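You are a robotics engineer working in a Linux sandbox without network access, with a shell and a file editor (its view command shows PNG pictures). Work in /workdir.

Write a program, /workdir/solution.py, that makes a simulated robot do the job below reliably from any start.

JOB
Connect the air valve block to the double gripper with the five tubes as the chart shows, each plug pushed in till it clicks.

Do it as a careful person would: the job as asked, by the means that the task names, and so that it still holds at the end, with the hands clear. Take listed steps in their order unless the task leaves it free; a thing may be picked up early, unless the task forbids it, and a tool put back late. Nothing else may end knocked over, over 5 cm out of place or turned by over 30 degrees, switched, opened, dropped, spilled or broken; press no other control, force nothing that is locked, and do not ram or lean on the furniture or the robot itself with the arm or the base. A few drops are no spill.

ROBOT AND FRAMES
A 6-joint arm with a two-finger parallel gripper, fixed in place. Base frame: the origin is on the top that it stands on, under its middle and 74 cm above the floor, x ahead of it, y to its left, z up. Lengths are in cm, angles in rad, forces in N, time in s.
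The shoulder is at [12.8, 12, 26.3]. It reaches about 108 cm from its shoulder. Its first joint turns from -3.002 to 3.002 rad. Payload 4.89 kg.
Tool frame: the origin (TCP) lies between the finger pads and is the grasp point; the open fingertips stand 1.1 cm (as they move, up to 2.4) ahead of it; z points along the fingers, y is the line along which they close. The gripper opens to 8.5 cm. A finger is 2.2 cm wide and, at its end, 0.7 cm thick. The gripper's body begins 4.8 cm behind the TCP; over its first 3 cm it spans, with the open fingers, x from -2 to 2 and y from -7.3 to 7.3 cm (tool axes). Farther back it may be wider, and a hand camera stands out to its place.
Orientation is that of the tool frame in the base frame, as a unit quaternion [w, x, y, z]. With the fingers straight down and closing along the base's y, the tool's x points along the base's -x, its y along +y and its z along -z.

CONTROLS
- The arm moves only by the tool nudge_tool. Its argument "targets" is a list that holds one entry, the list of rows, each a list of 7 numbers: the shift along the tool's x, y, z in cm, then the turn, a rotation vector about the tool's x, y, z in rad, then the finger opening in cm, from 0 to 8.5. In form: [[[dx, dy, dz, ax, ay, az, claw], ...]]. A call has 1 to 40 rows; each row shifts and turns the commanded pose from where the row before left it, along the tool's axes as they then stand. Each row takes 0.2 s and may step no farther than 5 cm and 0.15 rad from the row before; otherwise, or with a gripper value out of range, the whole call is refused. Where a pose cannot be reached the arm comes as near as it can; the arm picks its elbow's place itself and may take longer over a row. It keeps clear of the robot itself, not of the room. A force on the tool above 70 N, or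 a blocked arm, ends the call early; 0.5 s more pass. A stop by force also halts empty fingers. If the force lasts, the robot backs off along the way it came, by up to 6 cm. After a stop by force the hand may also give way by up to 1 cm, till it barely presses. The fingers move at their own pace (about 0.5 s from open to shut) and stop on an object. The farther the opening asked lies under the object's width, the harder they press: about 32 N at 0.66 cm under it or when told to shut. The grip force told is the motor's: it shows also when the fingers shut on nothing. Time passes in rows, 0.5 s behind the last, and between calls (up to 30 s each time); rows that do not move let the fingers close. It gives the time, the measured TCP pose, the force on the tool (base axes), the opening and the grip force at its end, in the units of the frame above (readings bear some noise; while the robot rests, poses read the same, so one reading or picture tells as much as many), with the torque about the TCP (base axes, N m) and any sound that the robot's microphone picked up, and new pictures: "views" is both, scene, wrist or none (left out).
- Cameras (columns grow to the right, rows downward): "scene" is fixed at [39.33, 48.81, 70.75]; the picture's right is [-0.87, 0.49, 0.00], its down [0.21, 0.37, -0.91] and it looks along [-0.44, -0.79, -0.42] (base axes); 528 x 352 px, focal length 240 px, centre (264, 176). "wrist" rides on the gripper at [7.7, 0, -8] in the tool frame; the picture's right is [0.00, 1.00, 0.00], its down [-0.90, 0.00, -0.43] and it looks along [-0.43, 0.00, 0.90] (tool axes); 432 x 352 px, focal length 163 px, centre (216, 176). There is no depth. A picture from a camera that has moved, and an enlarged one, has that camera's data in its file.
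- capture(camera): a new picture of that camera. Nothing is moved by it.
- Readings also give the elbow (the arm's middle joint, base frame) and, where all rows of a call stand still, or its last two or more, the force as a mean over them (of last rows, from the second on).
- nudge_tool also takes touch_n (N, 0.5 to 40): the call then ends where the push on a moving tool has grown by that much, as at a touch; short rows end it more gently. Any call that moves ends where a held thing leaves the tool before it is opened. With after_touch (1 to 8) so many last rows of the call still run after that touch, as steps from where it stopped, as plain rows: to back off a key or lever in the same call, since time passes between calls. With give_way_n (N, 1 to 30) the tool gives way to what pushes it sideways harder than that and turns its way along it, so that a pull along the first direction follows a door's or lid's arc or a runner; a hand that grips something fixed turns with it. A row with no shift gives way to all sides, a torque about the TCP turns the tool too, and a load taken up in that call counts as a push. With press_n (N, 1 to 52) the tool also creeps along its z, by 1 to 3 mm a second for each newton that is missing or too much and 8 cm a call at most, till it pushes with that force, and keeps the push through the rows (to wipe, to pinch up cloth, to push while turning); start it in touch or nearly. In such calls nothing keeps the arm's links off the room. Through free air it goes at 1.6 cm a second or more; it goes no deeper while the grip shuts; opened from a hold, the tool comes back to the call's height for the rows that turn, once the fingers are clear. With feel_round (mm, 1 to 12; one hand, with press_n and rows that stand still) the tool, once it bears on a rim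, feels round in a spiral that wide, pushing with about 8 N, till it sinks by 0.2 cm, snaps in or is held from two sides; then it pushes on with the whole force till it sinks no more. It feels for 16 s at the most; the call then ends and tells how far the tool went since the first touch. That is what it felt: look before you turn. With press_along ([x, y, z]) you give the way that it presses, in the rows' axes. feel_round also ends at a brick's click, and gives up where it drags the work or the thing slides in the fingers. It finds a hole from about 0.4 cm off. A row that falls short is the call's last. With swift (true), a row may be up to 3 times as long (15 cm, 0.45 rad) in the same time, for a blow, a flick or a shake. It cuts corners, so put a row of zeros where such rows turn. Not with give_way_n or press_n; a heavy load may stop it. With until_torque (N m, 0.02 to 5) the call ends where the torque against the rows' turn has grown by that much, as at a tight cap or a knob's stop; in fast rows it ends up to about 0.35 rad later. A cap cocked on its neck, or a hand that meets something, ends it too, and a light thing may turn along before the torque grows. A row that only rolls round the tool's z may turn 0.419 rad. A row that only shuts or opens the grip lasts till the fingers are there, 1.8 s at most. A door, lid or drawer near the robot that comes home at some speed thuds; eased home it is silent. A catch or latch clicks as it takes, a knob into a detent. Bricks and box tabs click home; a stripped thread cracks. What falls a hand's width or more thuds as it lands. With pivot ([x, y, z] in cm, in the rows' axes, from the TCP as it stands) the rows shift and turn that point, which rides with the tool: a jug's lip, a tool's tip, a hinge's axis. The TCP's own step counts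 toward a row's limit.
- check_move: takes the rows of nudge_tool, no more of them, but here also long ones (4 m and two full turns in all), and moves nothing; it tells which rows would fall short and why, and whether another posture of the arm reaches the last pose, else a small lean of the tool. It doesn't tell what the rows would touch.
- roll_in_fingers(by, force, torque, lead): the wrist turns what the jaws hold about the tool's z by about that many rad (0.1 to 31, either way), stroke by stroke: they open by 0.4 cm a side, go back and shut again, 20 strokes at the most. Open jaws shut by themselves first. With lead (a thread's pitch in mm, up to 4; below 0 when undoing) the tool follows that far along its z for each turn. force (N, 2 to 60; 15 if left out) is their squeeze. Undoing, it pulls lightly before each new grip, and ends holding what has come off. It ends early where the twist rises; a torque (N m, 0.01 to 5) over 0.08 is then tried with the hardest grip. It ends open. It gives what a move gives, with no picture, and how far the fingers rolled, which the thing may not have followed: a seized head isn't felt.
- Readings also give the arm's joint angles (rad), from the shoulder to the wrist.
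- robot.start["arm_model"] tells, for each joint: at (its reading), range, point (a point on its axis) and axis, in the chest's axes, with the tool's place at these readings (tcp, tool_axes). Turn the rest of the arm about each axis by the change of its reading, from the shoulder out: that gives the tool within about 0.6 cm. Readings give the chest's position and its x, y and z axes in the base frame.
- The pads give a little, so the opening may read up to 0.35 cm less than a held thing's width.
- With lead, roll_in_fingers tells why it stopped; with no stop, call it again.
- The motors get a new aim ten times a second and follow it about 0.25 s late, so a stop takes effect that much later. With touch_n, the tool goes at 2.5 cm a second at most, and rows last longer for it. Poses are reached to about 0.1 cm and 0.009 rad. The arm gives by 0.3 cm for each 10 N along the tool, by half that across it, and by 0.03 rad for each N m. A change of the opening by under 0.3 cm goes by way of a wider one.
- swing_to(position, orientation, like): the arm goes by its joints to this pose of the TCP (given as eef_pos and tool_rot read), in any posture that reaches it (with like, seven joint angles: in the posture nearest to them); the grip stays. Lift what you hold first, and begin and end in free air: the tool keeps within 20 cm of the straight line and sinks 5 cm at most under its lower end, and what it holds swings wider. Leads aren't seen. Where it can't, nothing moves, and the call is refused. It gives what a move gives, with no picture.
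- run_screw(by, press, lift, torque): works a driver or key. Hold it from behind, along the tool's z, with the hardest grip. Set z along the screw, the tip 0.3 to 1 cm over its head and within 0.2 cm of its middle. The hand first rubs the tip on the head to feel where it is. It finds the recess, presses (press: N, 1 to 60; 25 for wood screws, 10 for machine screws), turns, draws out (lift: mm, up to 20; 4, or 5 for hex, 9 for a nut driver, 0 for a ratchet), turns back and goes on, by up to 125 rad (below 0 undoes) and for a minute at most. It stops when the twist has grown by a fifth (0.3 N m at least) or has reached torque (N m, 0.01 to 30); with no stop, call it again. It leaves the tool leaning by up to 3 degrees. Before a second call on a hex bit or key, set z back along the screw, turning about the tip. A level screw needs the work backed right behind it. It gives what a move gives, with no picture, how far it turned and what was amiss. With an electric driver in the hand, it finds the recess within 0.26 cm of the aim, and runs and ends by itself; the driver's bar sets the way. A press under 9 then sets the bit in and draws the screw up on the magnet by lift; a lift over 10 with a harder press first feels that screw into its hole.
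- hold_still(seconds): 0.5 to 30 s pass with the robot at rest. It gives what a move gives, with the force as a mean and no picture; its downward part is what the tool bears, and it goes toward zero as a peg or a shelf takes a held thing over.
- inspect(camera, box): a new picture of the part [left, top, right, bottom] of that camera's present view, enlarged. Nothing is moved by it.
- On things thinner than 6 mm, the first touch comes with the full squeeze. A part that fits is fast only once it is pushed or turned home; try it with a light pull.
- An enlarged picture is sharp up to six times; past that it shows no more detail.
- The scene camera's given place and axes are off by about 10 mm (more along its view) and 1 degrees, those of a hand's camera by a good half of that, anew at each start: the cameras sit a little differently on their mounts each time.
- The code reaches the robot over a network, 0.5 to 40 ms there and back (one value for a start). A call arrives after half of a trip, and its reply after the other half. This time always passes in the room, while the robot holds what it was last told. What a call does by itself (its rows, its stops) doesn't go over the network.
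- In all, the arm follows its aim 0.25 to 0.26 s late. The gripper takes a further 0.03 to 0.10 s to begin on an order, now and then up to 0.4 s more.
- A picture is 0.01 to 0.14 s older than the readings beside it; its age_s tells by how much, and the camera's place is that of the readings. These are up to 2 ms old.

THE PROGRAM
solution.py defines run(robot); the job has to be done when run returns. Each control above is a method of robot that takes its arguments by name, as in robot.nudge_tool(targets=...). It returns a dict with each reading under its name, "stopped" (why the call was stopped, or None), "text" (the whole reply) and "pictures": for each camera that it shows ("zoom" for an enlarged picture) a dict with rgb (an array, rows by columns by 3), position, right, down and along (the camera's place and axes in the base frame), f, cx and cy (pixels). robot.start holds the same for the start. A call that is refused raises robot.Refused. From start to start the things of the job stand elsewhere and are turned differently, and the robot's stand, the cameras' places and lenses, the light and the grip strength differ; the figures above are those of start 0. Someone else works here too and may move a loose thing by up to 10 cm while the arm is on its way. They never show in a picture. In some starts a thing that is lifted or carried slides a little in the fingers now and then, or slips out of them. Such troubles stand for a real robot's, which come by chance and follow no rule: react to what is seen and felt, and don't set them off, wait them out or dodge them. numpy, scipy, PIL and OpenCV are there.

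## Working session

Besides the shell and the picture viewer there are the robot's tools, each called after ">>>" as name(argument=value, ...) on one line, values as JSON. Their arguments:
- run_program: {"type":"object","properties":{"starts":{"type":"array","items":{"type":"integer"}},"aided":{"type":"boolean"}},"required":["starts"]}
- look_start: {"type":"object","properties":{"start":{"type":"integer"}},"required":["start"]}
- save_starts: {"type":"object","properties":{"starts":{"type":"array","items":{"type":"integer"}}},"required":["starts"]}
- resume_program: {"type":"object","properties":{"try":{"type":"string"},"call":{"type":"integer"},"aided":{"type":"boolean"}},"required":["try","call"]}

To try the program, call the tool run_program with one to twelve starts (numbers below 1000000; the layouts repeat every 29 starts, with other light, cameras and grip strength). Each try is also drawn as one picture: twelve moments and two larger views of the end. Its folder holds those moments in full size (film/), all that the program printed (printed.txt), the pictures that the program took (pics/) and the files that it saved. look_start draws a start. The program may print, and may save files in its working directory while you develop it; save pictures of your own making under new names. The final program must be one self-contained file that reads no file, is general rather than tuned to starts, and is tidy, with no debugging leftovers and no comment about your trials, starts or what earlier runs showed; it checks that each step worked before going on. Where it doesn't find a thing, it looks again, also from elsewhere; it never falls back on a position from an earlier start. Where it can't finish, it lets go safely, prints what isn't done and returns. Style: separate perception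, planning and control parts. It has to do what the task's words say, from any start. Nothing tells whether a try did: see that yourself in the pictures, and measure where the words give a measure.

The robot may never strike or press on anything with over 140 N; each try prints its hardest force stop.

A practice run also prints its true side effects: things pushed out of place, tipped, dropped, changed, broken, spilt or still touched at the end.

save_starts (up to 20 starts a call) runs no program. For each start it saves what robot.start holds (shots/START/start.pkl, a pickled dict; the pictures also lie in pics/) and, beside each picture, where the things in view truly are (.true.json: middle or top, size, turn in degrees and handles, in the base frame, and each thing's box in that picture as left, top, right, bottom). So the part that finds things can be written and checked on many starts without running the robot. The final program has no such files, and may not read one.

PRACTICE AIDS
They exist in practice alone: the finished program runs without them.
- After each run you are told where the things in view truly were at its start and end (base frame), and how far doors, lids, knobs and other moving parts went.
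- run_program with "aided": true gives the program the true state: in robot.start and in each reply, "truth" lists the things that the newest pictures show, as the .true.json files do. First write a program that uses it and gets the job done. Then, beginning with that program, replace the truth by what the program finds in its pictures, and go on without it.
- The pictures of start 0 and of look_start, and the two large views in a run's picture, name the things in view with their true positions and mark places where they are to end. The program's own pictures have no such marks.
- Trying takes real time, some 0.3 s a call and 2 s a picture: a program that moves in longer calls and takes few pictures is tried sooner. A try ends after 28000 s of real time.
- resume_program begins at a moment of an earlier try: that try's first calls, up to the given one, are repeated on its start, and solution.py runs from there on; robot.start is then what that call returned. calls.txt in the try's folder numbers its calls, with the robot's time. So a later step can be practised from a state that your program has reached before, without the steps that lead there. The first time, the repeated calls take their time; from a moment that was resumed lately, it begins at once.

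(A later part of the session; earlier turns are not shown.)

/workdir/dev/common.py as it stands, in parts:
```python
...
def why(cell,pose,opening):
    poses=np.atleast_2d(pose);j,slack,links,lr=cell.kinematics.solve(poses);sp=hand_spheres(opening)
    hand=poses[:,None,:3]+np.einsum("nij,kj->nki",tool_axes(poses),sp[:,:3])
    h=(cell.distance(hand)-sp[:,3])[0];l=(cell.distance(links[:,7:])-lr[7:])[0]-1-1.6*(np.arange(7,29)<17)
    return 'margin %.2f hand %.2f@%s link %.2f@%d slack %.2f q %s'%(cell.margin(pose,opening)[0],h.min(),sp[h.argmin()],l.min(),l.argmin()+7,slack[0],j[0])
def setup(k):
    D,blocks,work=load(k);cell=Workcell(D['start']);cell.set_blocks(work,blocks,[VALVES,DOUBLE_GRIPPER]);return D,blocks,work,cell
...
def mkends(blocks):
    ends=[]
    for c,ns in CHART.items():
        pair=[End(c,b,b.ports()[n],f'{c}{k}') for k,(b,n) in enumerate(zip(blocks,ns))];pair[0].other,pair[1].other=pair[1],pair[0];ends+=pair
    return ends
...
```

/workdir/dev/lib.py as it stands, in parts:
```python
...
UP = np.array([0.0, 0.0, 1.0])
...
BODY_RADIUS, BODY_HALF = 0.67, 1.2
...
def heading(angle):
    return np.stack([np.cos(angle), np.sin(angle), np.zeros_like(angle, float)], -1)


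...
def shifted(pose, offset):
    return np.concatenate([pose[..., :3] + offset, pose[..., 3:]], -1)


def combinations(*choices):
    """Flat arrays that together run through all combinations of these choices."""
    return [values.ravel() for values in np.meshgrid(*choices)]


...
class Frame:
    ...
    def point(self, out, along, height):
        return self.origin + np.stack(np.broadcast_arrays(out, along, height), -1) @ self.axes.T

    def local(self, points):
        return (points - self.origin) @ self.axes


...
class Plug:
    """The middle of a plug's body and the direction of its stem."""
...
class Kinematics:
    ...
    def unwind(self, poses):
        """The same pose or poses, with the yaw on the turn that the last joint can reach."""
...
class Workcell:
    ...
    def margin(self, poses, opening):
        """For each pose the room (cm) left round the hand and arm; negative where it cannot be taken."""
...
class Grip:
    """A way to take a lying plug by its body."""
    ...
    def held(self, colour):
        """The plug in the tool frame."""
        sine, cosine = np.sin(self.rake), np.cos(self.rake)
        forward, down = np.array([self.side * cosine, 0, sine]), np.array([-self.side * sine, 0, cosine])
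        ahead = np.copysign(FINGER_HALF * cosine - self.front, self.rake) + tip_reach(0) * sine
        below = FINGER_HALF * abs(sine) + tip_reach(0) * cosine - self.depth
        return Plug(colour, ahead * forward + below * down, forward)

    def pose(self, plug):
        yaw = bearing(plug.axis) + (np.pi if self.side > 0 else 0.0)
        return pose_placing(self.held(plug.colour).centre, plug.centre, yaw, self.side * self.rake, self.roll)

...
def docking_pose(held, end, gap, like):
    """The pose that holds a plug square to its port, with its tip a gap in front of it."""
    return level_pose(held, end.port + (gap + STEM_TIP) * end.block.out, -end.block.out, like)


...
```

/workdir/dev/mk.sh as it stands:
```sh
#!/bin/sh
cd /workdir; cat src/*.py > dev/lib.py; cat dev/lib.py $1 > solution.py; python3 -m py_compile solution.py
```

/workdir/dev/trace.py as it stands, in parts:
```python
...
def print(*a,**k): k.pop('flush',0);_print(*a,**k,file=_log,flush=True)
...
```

View /workdir/dev/o.png

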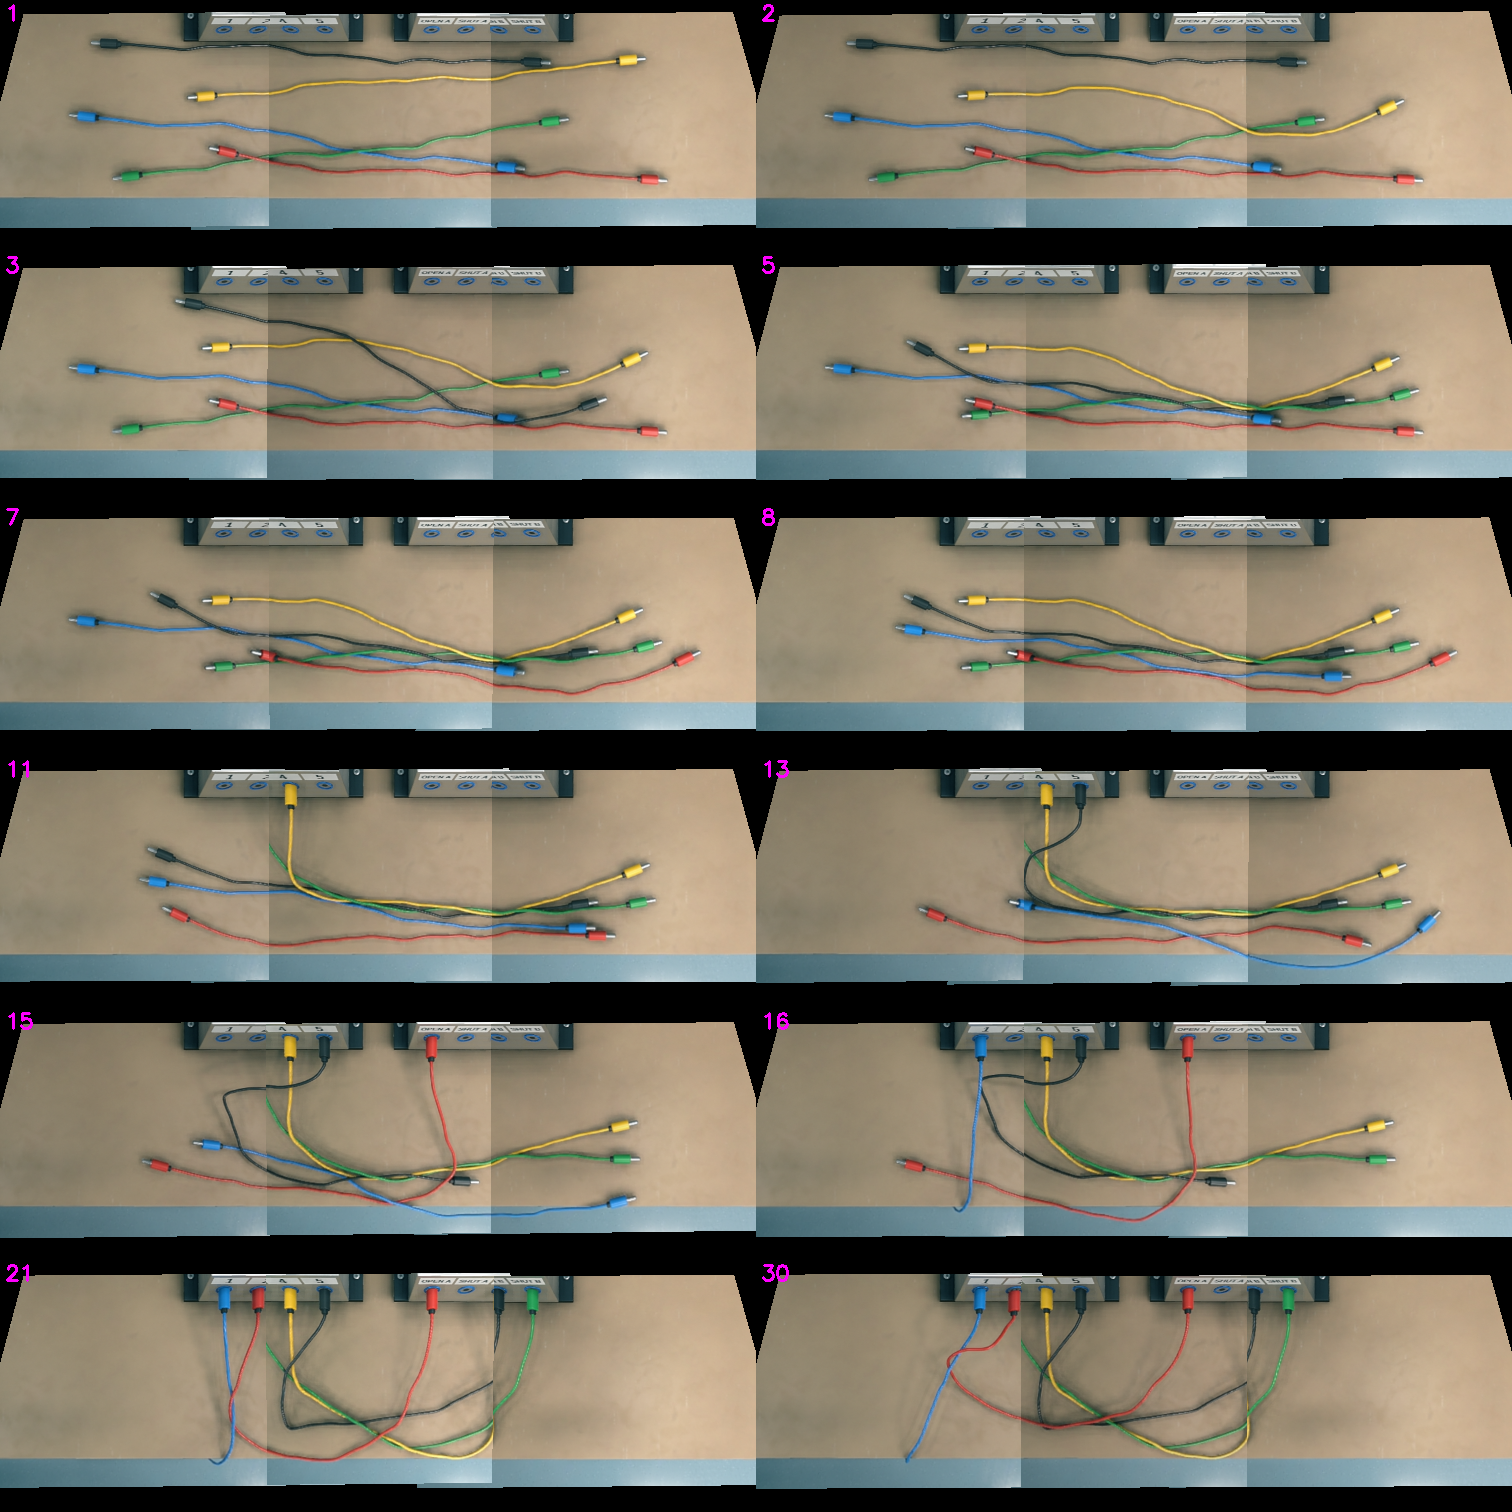

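```bash
cd /workdir; cat dev/t17.py; ls data | head -50; ls runs | tr '\n' ' '
```

```text
from common import *
import collections;C=collections.Counter()
for k in range(20):
    D,blocks,work,cell=setup(k);t=time.time()
    S=Survey([View(p,D['mount']) for p in D['top']],work,(-6,27),(-52,52),cell.hiding)
    ends=mkends(blocks);P=Planner(cell,work,ends);P.assign(S);out=[]
    for e in ends:
        g=e.plug and P.grasp(S,e,DOCKING_GRIPS)
        if g: C[g[0].side,g[0].rake,abs(g[0].roll)]+=1;continue
        g=e.plug and P.grasp(S,e,MOVING_GRIPS);w=e.plug and tuple(work.local(e.plug.centre)[:2].round(1).tolist())
        if g and abs(g[0].roll)<.15 and g[0].opening>1.9: C['move']+=1
        elif g: out.append('%s%s m(%d,%.2f,%.1f,%.2f)'%(e.name,w,g[0].side,g[0].rake,g[0].roll,g[0].opening))
        else: out.append('%s%s DRAG%s'%(e.name,w,'cov' if e.plug and P.obstacles(S,e) is None else ''))
    print(k,'%.1f'%(time.time()-t),' '.join(out),'->',P.choose(S)[0].name,P.choose(S)[1])
print(C)
0.pkl
1.pkl
10.pkl
11.pkl
12.pkl
13.pkl
14.pkl
15.pkl
16.pkl
17.pkl
18.pkl
19.pkl
2.pkl
3.pkl
4.pkl
5.pkl
6.pkl
7.pkl
8.pkl
9.pkl
002_start1 003_start0 004_start0 005_start0 006_start17 007_start13 007_start5 008_start13 008_start5 009_start0 009_start1 009_start2 009_start3 009_start4 009_start5 009_start6 009_start7 009_start8 009_start9 010_start10 010_start11 010_start12 010_start13 010_start14 010_start15 010_start16 010_start17 010_start18 010_start19 011_start4 012_start3 013_start4 014_start4 015_start0 015_start1 015_start12 015_start13 015_start16 015_start17 015_start18 015_start2 015_start5 015_start6 015_start7 015_start9 016_start16 017_start0 017_start1 017_start12 017_start13 017_start16 017_start32 017_start35 017_start37 017_start43 017_start46 017_start48 017_start5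 018_start1 019_start1 020_start1 021_start0 021_start12 021_start13 021_start16 021_start30 021_start32 021_start35 021_start37 021_start43 021_start46 021_start48 021_start5 
```

```bash
cd /workdir; sh dev/mk.sh dev/trace.py; cat > dev/t30.py <<'E'
from common import *
styles=[(-1,.25),(-1,.45),(1,.62),(1,.72),(1,.85)]
outs=np.arange(1,22,2.);alongs=np.arange(16,46,3.)
for k in map(int,sys.argv[1:]):
    D,blocks,work,cell=setup(k);ends=mkends(blocks)
    print('layout',k,'base',work.local(cell.kinematics.base)[:2], 'dock ok per port (styles):',end=' ')
    for sgn in (1,):
        E=[e for e in ends if (work.local(e.port)[1]>0)==(sgn>0)];E.sort(key=lambda e:work.local(e.port)[1])
        o,a=combinations(outs,sgn*alongs);pl=Plug('red',work.point(o,a,BODY_RADIUS),heading(work.angle+sgn*np.pi/2+0*o))
        code=np.full(len(o),'.',dtype='U8');code[:]=''
        for n,(side,rake) in enumerate(styles):
            g=Grip(side,rake,0,.55,.9,2.6);poses=cell.kinematics.unwind(g.pose(pl))
            ok=np.min([cell.margin(shifted(poses,h*UP),2.6) for h in (0,4,7)],0)>.15
            dk=np.array([np.min([cell.margin(docking_pose(g.held('red'),e,gap,poses),2.6) for gap in (-1.4,4)],0)>.15 for e in E])
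            print(''.join('%d'%d.any() for d in dk),end=' ')
            code=np.char.add(code,np.where(ok&dk.all(0),'abcde'[n],np.where(ok&dk.any(0),'ABCDE'[n],'')))
        print()
        C=code.reshape(len(alongs),len(outs)).T
        for i in range(0,len(outs),2): print('%3d '%outs[i],' '.join('%-5s'%(c or '.') for c in C[i]))
E
python3 dev/t30.py 1 12 14 6 0
```

```text
layout 1 base [-18.53  48.99] dock ok per port (styles): 00000 00000 11111 11111 11111 
  1  .     .     .     .     .     .     .     .     .     .    
  5  .     .     .     .     .     .     c     c     cd    cd   
  9  de    .     .     .     c     .     .     .     .     c    
 13  de    e     .     .     c     d     .     .     .     c    
 17  cde   cde   cde   cde   cd    cd    cde   cde   cd    cd   
 21  cde   cde   cde   cde   cde   cde   cde   cde   cde   cde  
layout 12 base [-18.58  38.97] dock ok per port (styles): 00000 00000 11111 11111 11111 
  1  .     .     .     .     .     .     .     .     .     .    
  5  .     .     .     .     .     .     c     c     .     .    
  9  de    .     .     .     c     .     .     .     .     .    
 13  cde   e     .     .     .     .     .     .     .     .    
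 17  cde   cde   cde   cde   cd    cd    cd    cde   c     .    
 21  cde   cde   cde   cde   cde   cde   cde   cde   cde   cde  
layout 14 base [-23.56  33.98] dock ok per port (styles): 00000 00000 11111 11111 11111 
  1  .     .     .     .     .     .     .     .     .     .    
  5  .     .     .     .     .     .     c     c     c     .    
  9  cde   e     .     .     .     .     .     .     .     .    
 13  cde   de    e     .     .     .     .     .     .     .    
 17  cde   cde   cde   cde   c     c     c     cd    de    .    
 21  cde   cde   cde   cde   cde   cde   cde   cde   cde   cde  
layout 6 base [-23.5   49.02] dock ok per port (styles): 00000 00000 11111 11111 11111 
  1  .     .     .     .     .     .     .     .     .     c    
  5  .     .     .     .     .     .     c     c     cd    cd   
  9  de    e     .     .     c     .     .     .     .     .    
 13  cde   e     .     .     .     .     .     .     .     .    
 17  cde   cde   cde   cde   cd    cd    cd    cde   c     c    
 21  cde   cde   cde   cde   cde   cde   cde   cde   cde   cde  
layout 0 base [-23.59  44.01] dock ok per port (styles): 00000 00000 11111 11111 11111 
  1  .     .     .     .     .     .     .     .     .     c    
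  5  .     .     .     .     .     .     c     c     c     cd   
  9  cde   e     .     .     .     .     .     .     .     .    
 13  cde   e     .     .     .     c     .     .     .     .    
 17  cde   cde   cde   cde   cd    cd    cd    cde   ce    .    
 21  cde   cde   cde   cde   cde   cde   cde   cde   cde   cde  
```

```bash
cd /workdir; cat > dev/t31.py <<'E'
from common import *
outs=np.arange(1,22,2.);alongs=np.arange(16,46,3.)
for k in map(int,sys.argv[1:]):
    D,blocks,work,cell=setup(k);ends=mkends(blocks)
    print('layout',k,'base',work.local(cell.kinematics.base)[:2],cell.kinematics.limits[-1])
    e=ends[7]
    for side,rake in (-1,.25),(1,.62):
        g=Grip(side,rake,0,.55,.9,2.6);pl=Plug('red',work.point(11,31,BODY_RADIUS),work.along);p=cell.kinematics.unwind(g.pose(pl))
        print(' grasp',why(cell,p,2.6));print(' dock ',why(cell,docking_pose(g.held('red'),e,-1.4,p),2.6));print(' dock4',why(cell,docking_pose(g.held('red'),e,4,p),2.6))
    o,a=combinations(outs,alongs);pl=Plug('red',work.point(o,a,BODY_RADIUS),heading(work.angle+np.pi/2+0*o))
    code=np.full(len(o),'.',dtype='U8')
    for roll,depth in (.5,.07),(.4,.16),(.3,.26),(.2,.33),(.1,.42),(0,.55):
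        g=Grip(1,.62,-roll,depth,.9,2.0);poses=cell.kinematics.unwind(g.pose(pl))
        ok=np.min([cell.margin(shifted(poses,h*UP),2.6) for h in (0,4,7)],0)>.15
        code[ok]='%d'%(roll*10)
    C=code.reshape(len(alongs),len(outs)).T
    for i in range(0,len(outs)): print('%3d '%outs[i],' '.join(C[i]))
E
python3 dev/t31.py 1 14
```

```text
layout 1 base [-18.53  48.99] [-3.05  3.05]
 grasp margin 0.50 hand 4.94@[ 0.6   5.9  -7.05  0.75] link 0.50@16 slack 0.26 q [-1.05  0.37  2.49  2.64  1.45 -2.64]
 dock  margin -100.00 hand 0.39@[-0.73 -1.67  2.    0.37] link 2.58@28 slack 0.39 q [-1.22  0.34  2.36  2.61  1.81  1.93]
 dock4 margin -100.00 hand 5.79@[-0.73 -1.67  2.    0.37] link 2.81@16 slack 0.49 q [-1.11  0.38  2.26  2.53  1.79  2.05]
 grasp margin -0.60 hand 4.36@[-0.6  -5.9  -7.05  0.75] link -0.60@16 slack 0.47 q [-1.15  0.47  2.28  2.17  1.33  0.35]
 dock  margin 0.48 hand 0.48@[ 0.73 -1.67  2.    0.37] link 2.61@16 slack 0.56 q [-1.04  0.46  2.18  2.3   2.1  -0.95]
 dock4 margin 5.88 hand 5.88@[0.73 1.67 2.   0.37] link 6.65@16 slack 0.58 q [-0.95  0.51  2.06  2.18  2.06 -0.85]
  1  . . . . . . 2 1 1 1
  3  5 . . . 4 . 1 0 0 0
  5  4 5 . . 2 5 0 0 0 0
  7  3 4 4 0 0 3 4 4 0 0
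  9  2 3 3 3 0 2 3 3 3 0
 11  1 2 2 2 0 2 2 2 2 0
 13  1 1 1 1 0 1 2 2 2 0
 15  0 1 1 1 0 0 1 1 1 0
 17  0 0 0 0 0 0 0 0 0 0
 19  0 0 0 0 0 0 0 0 0 0
 21  0 0 0 0 0 0 0 0 0 0
layout 14 base [-23.56  33.98] [-3.05  3.05]
 grasp margin -0.97 hand 4.96@[ 0.6   5.9  -7.05  0.75] link -0.97@16 slack 0.19 q [-0.66  0.36  2.56  2.77  1.37 -2.24]
 dock  margin -100.00 hand 0.39@[-0.73  1.67  2.    0.37] link 2.58@28 slack 0.22 q [-0.91  0.21  2.53  2.58  1.77  2.24]
 dock4 margin -100.00 hand 5.79@[-0.73  1.67  2.    0.37] link 3.71@16 slack 0.36 q [-0.8   0.28  2.39  2.5   1.75  2.35]
 grasp margin -0.68 hand 4.37@[-0.6  -5.9  -7.05  0.75] link -0.68@16 slack 0.30 q [-0.84  0.43  2.45  2.39  1.17  0.63]
 dock  margin 0.48 hand 0.48@[ 0.73 -1.67  2.    0.37] link 3.64@16 slack 0.46 q [-0.75  0.37  2.29  2.18  1.98 -0.65]
 dock4 margin 5.88 hand 5.88@[0.73 1.67 2.   0.37] link 7.34@16 slack 0.60 q [-0.67  0.44  2.15  2.08  1.94 -0.57]
  1  . . . . . . 2 2 2 .
  3  4 4 . . . . 1 1 1 .
  5  2 3 5 5 5 5 0 0 0 5
  7  0 2 4 4 4 0 2 4 4 4
  9  0 2 3 3 3 3 2 3 3 3
 11  0 1 2 3 3 2 1 2 3 3
 13  0 1 2 2 2 2 1 2 2 2
 15  0 0 1 1 1 1 0 1 1 1
 17  0 0 0 0 0 0 0 0 1 1
 19  0 0 0 0 0 0 0 0 0 0
 21  0 0 0 0 0 0 0 0 0 0
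```

```bash
cd /workdir; cat dev/h2.py | head -30; cat runs/021_start35/printed.txt; ls runs/021_start35/pics | tail -6; cat runs/021_start35/pics/$(ls runs/021_start35/pics | grep json | tail -1) | head -c 900
```

```text
def run(robot):
    np.set_printoptions(precision=2,suppress=True,linewidth=200)
    job=Job(robot);arm=job.arm;sc=job.scout;cell=arm.cell
    ends=sc.explore();W=sc.work;P=Planner(cell,W,ends);F=Fitter(arm,sc,P);log=open('trace.txt','w')
    def L(*a): print(*a,file=log,flush=True)
    for v in ([10.16,39.84,2.74,1.48,-.25,0],[7,44,2.74,1.48,-.25,0]):
        p=np.r_[W.point(*v[:3]),v[3]+W.angle,v[4:]];L(v,cell.margin(p,2.6))
        try:
            arm.go(drawn_back(p,7),2.6);L('  go',arm.pose-drawn_back(p,7),arm.force)
            r=arm.lower(drawn_back(p,1.8));L('  lower %.2f'%r,arm.pose-drawn_back(p,1.8),arm.force,arm.reply['joint angles'])
            arm.settle(drawn_back(p,1.8));L('  settle',arm.pose-drawn_back(p,1.8),arm.commanded-drawn_back(p,1.8))
            r=arm.lower(drawn_back(arm.commanded,-1.8));L('  lower %.2f'%r,arm.pose-p,arm.force,arm.reply['stopped'])
            arm.move(drawn_back(p,7))
        except Failure as f: L(f)
    S=sc.survey();P.assign(S);e=[e for e in ends if e.colour=='red'][0]
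    for g in [(-1,0,-.3,.22,1.35,2.),(-1,0,-.4,.1,1.35,2.),(-1,0,-.4,.15,1.35,1.7),(-1,0,-.5,-.02,1.35,2.),(-1,0,-.5,.05,1.35,1.7),(-1,0,-.5,.15,1.35,1.7),
              (-1,.2,-.3,.22,1.35,2.),(-1,.2,-.4,.1,1.35,2.),(-1,.2,-.4,.2,1.35,1.7),(-1,.2,-.5,.1,1.35,1.7),(-1,.1,-.4,.15,1.35,1.7),(-1,.1,-.5,.05,1.35,1.7)]:
        try:
            g=Grip(g[0],g[1],-g[2],*g[3:]);sc.look_closely(e);p=cell.kinematics.unwind(g.pose(e.plug));F.close_on(p,g.opening);w=arm.width;f=arm.force;dz=arm.position[2]-p[2]
            arm.move(drawn_back(arm.commanded,6),rest=3);w2=arm.width
            L(tuple(vars(g).values()),W.local(e.plug.centre)[:2],'w %.2f -> %.2f dz %.2f'%(w,w2,dz),f)
            arm.lower(shifted(p,.15*UP),4);F.let_go()
        except Failure as f: L(g,f);F.recover()
END seated 3 steps 8 calls 232 pics 51 clock 491.8 real 590
244_zoom.json
244_zoom.png
262_zoom.json
262_zoom.png
265_zoom.json
265_zoom.png
{"position": [40.17, -49.23, 31.8], "right": [-0.0077, 1.0, 0.001], "down": [0.9402, 0.0068, 0.3406], "along": [0.3406, 0.0036, -0.9401], "f": 279.7, "cx": 216.0, "cy": 300.3, "age_s": 0.026}
```

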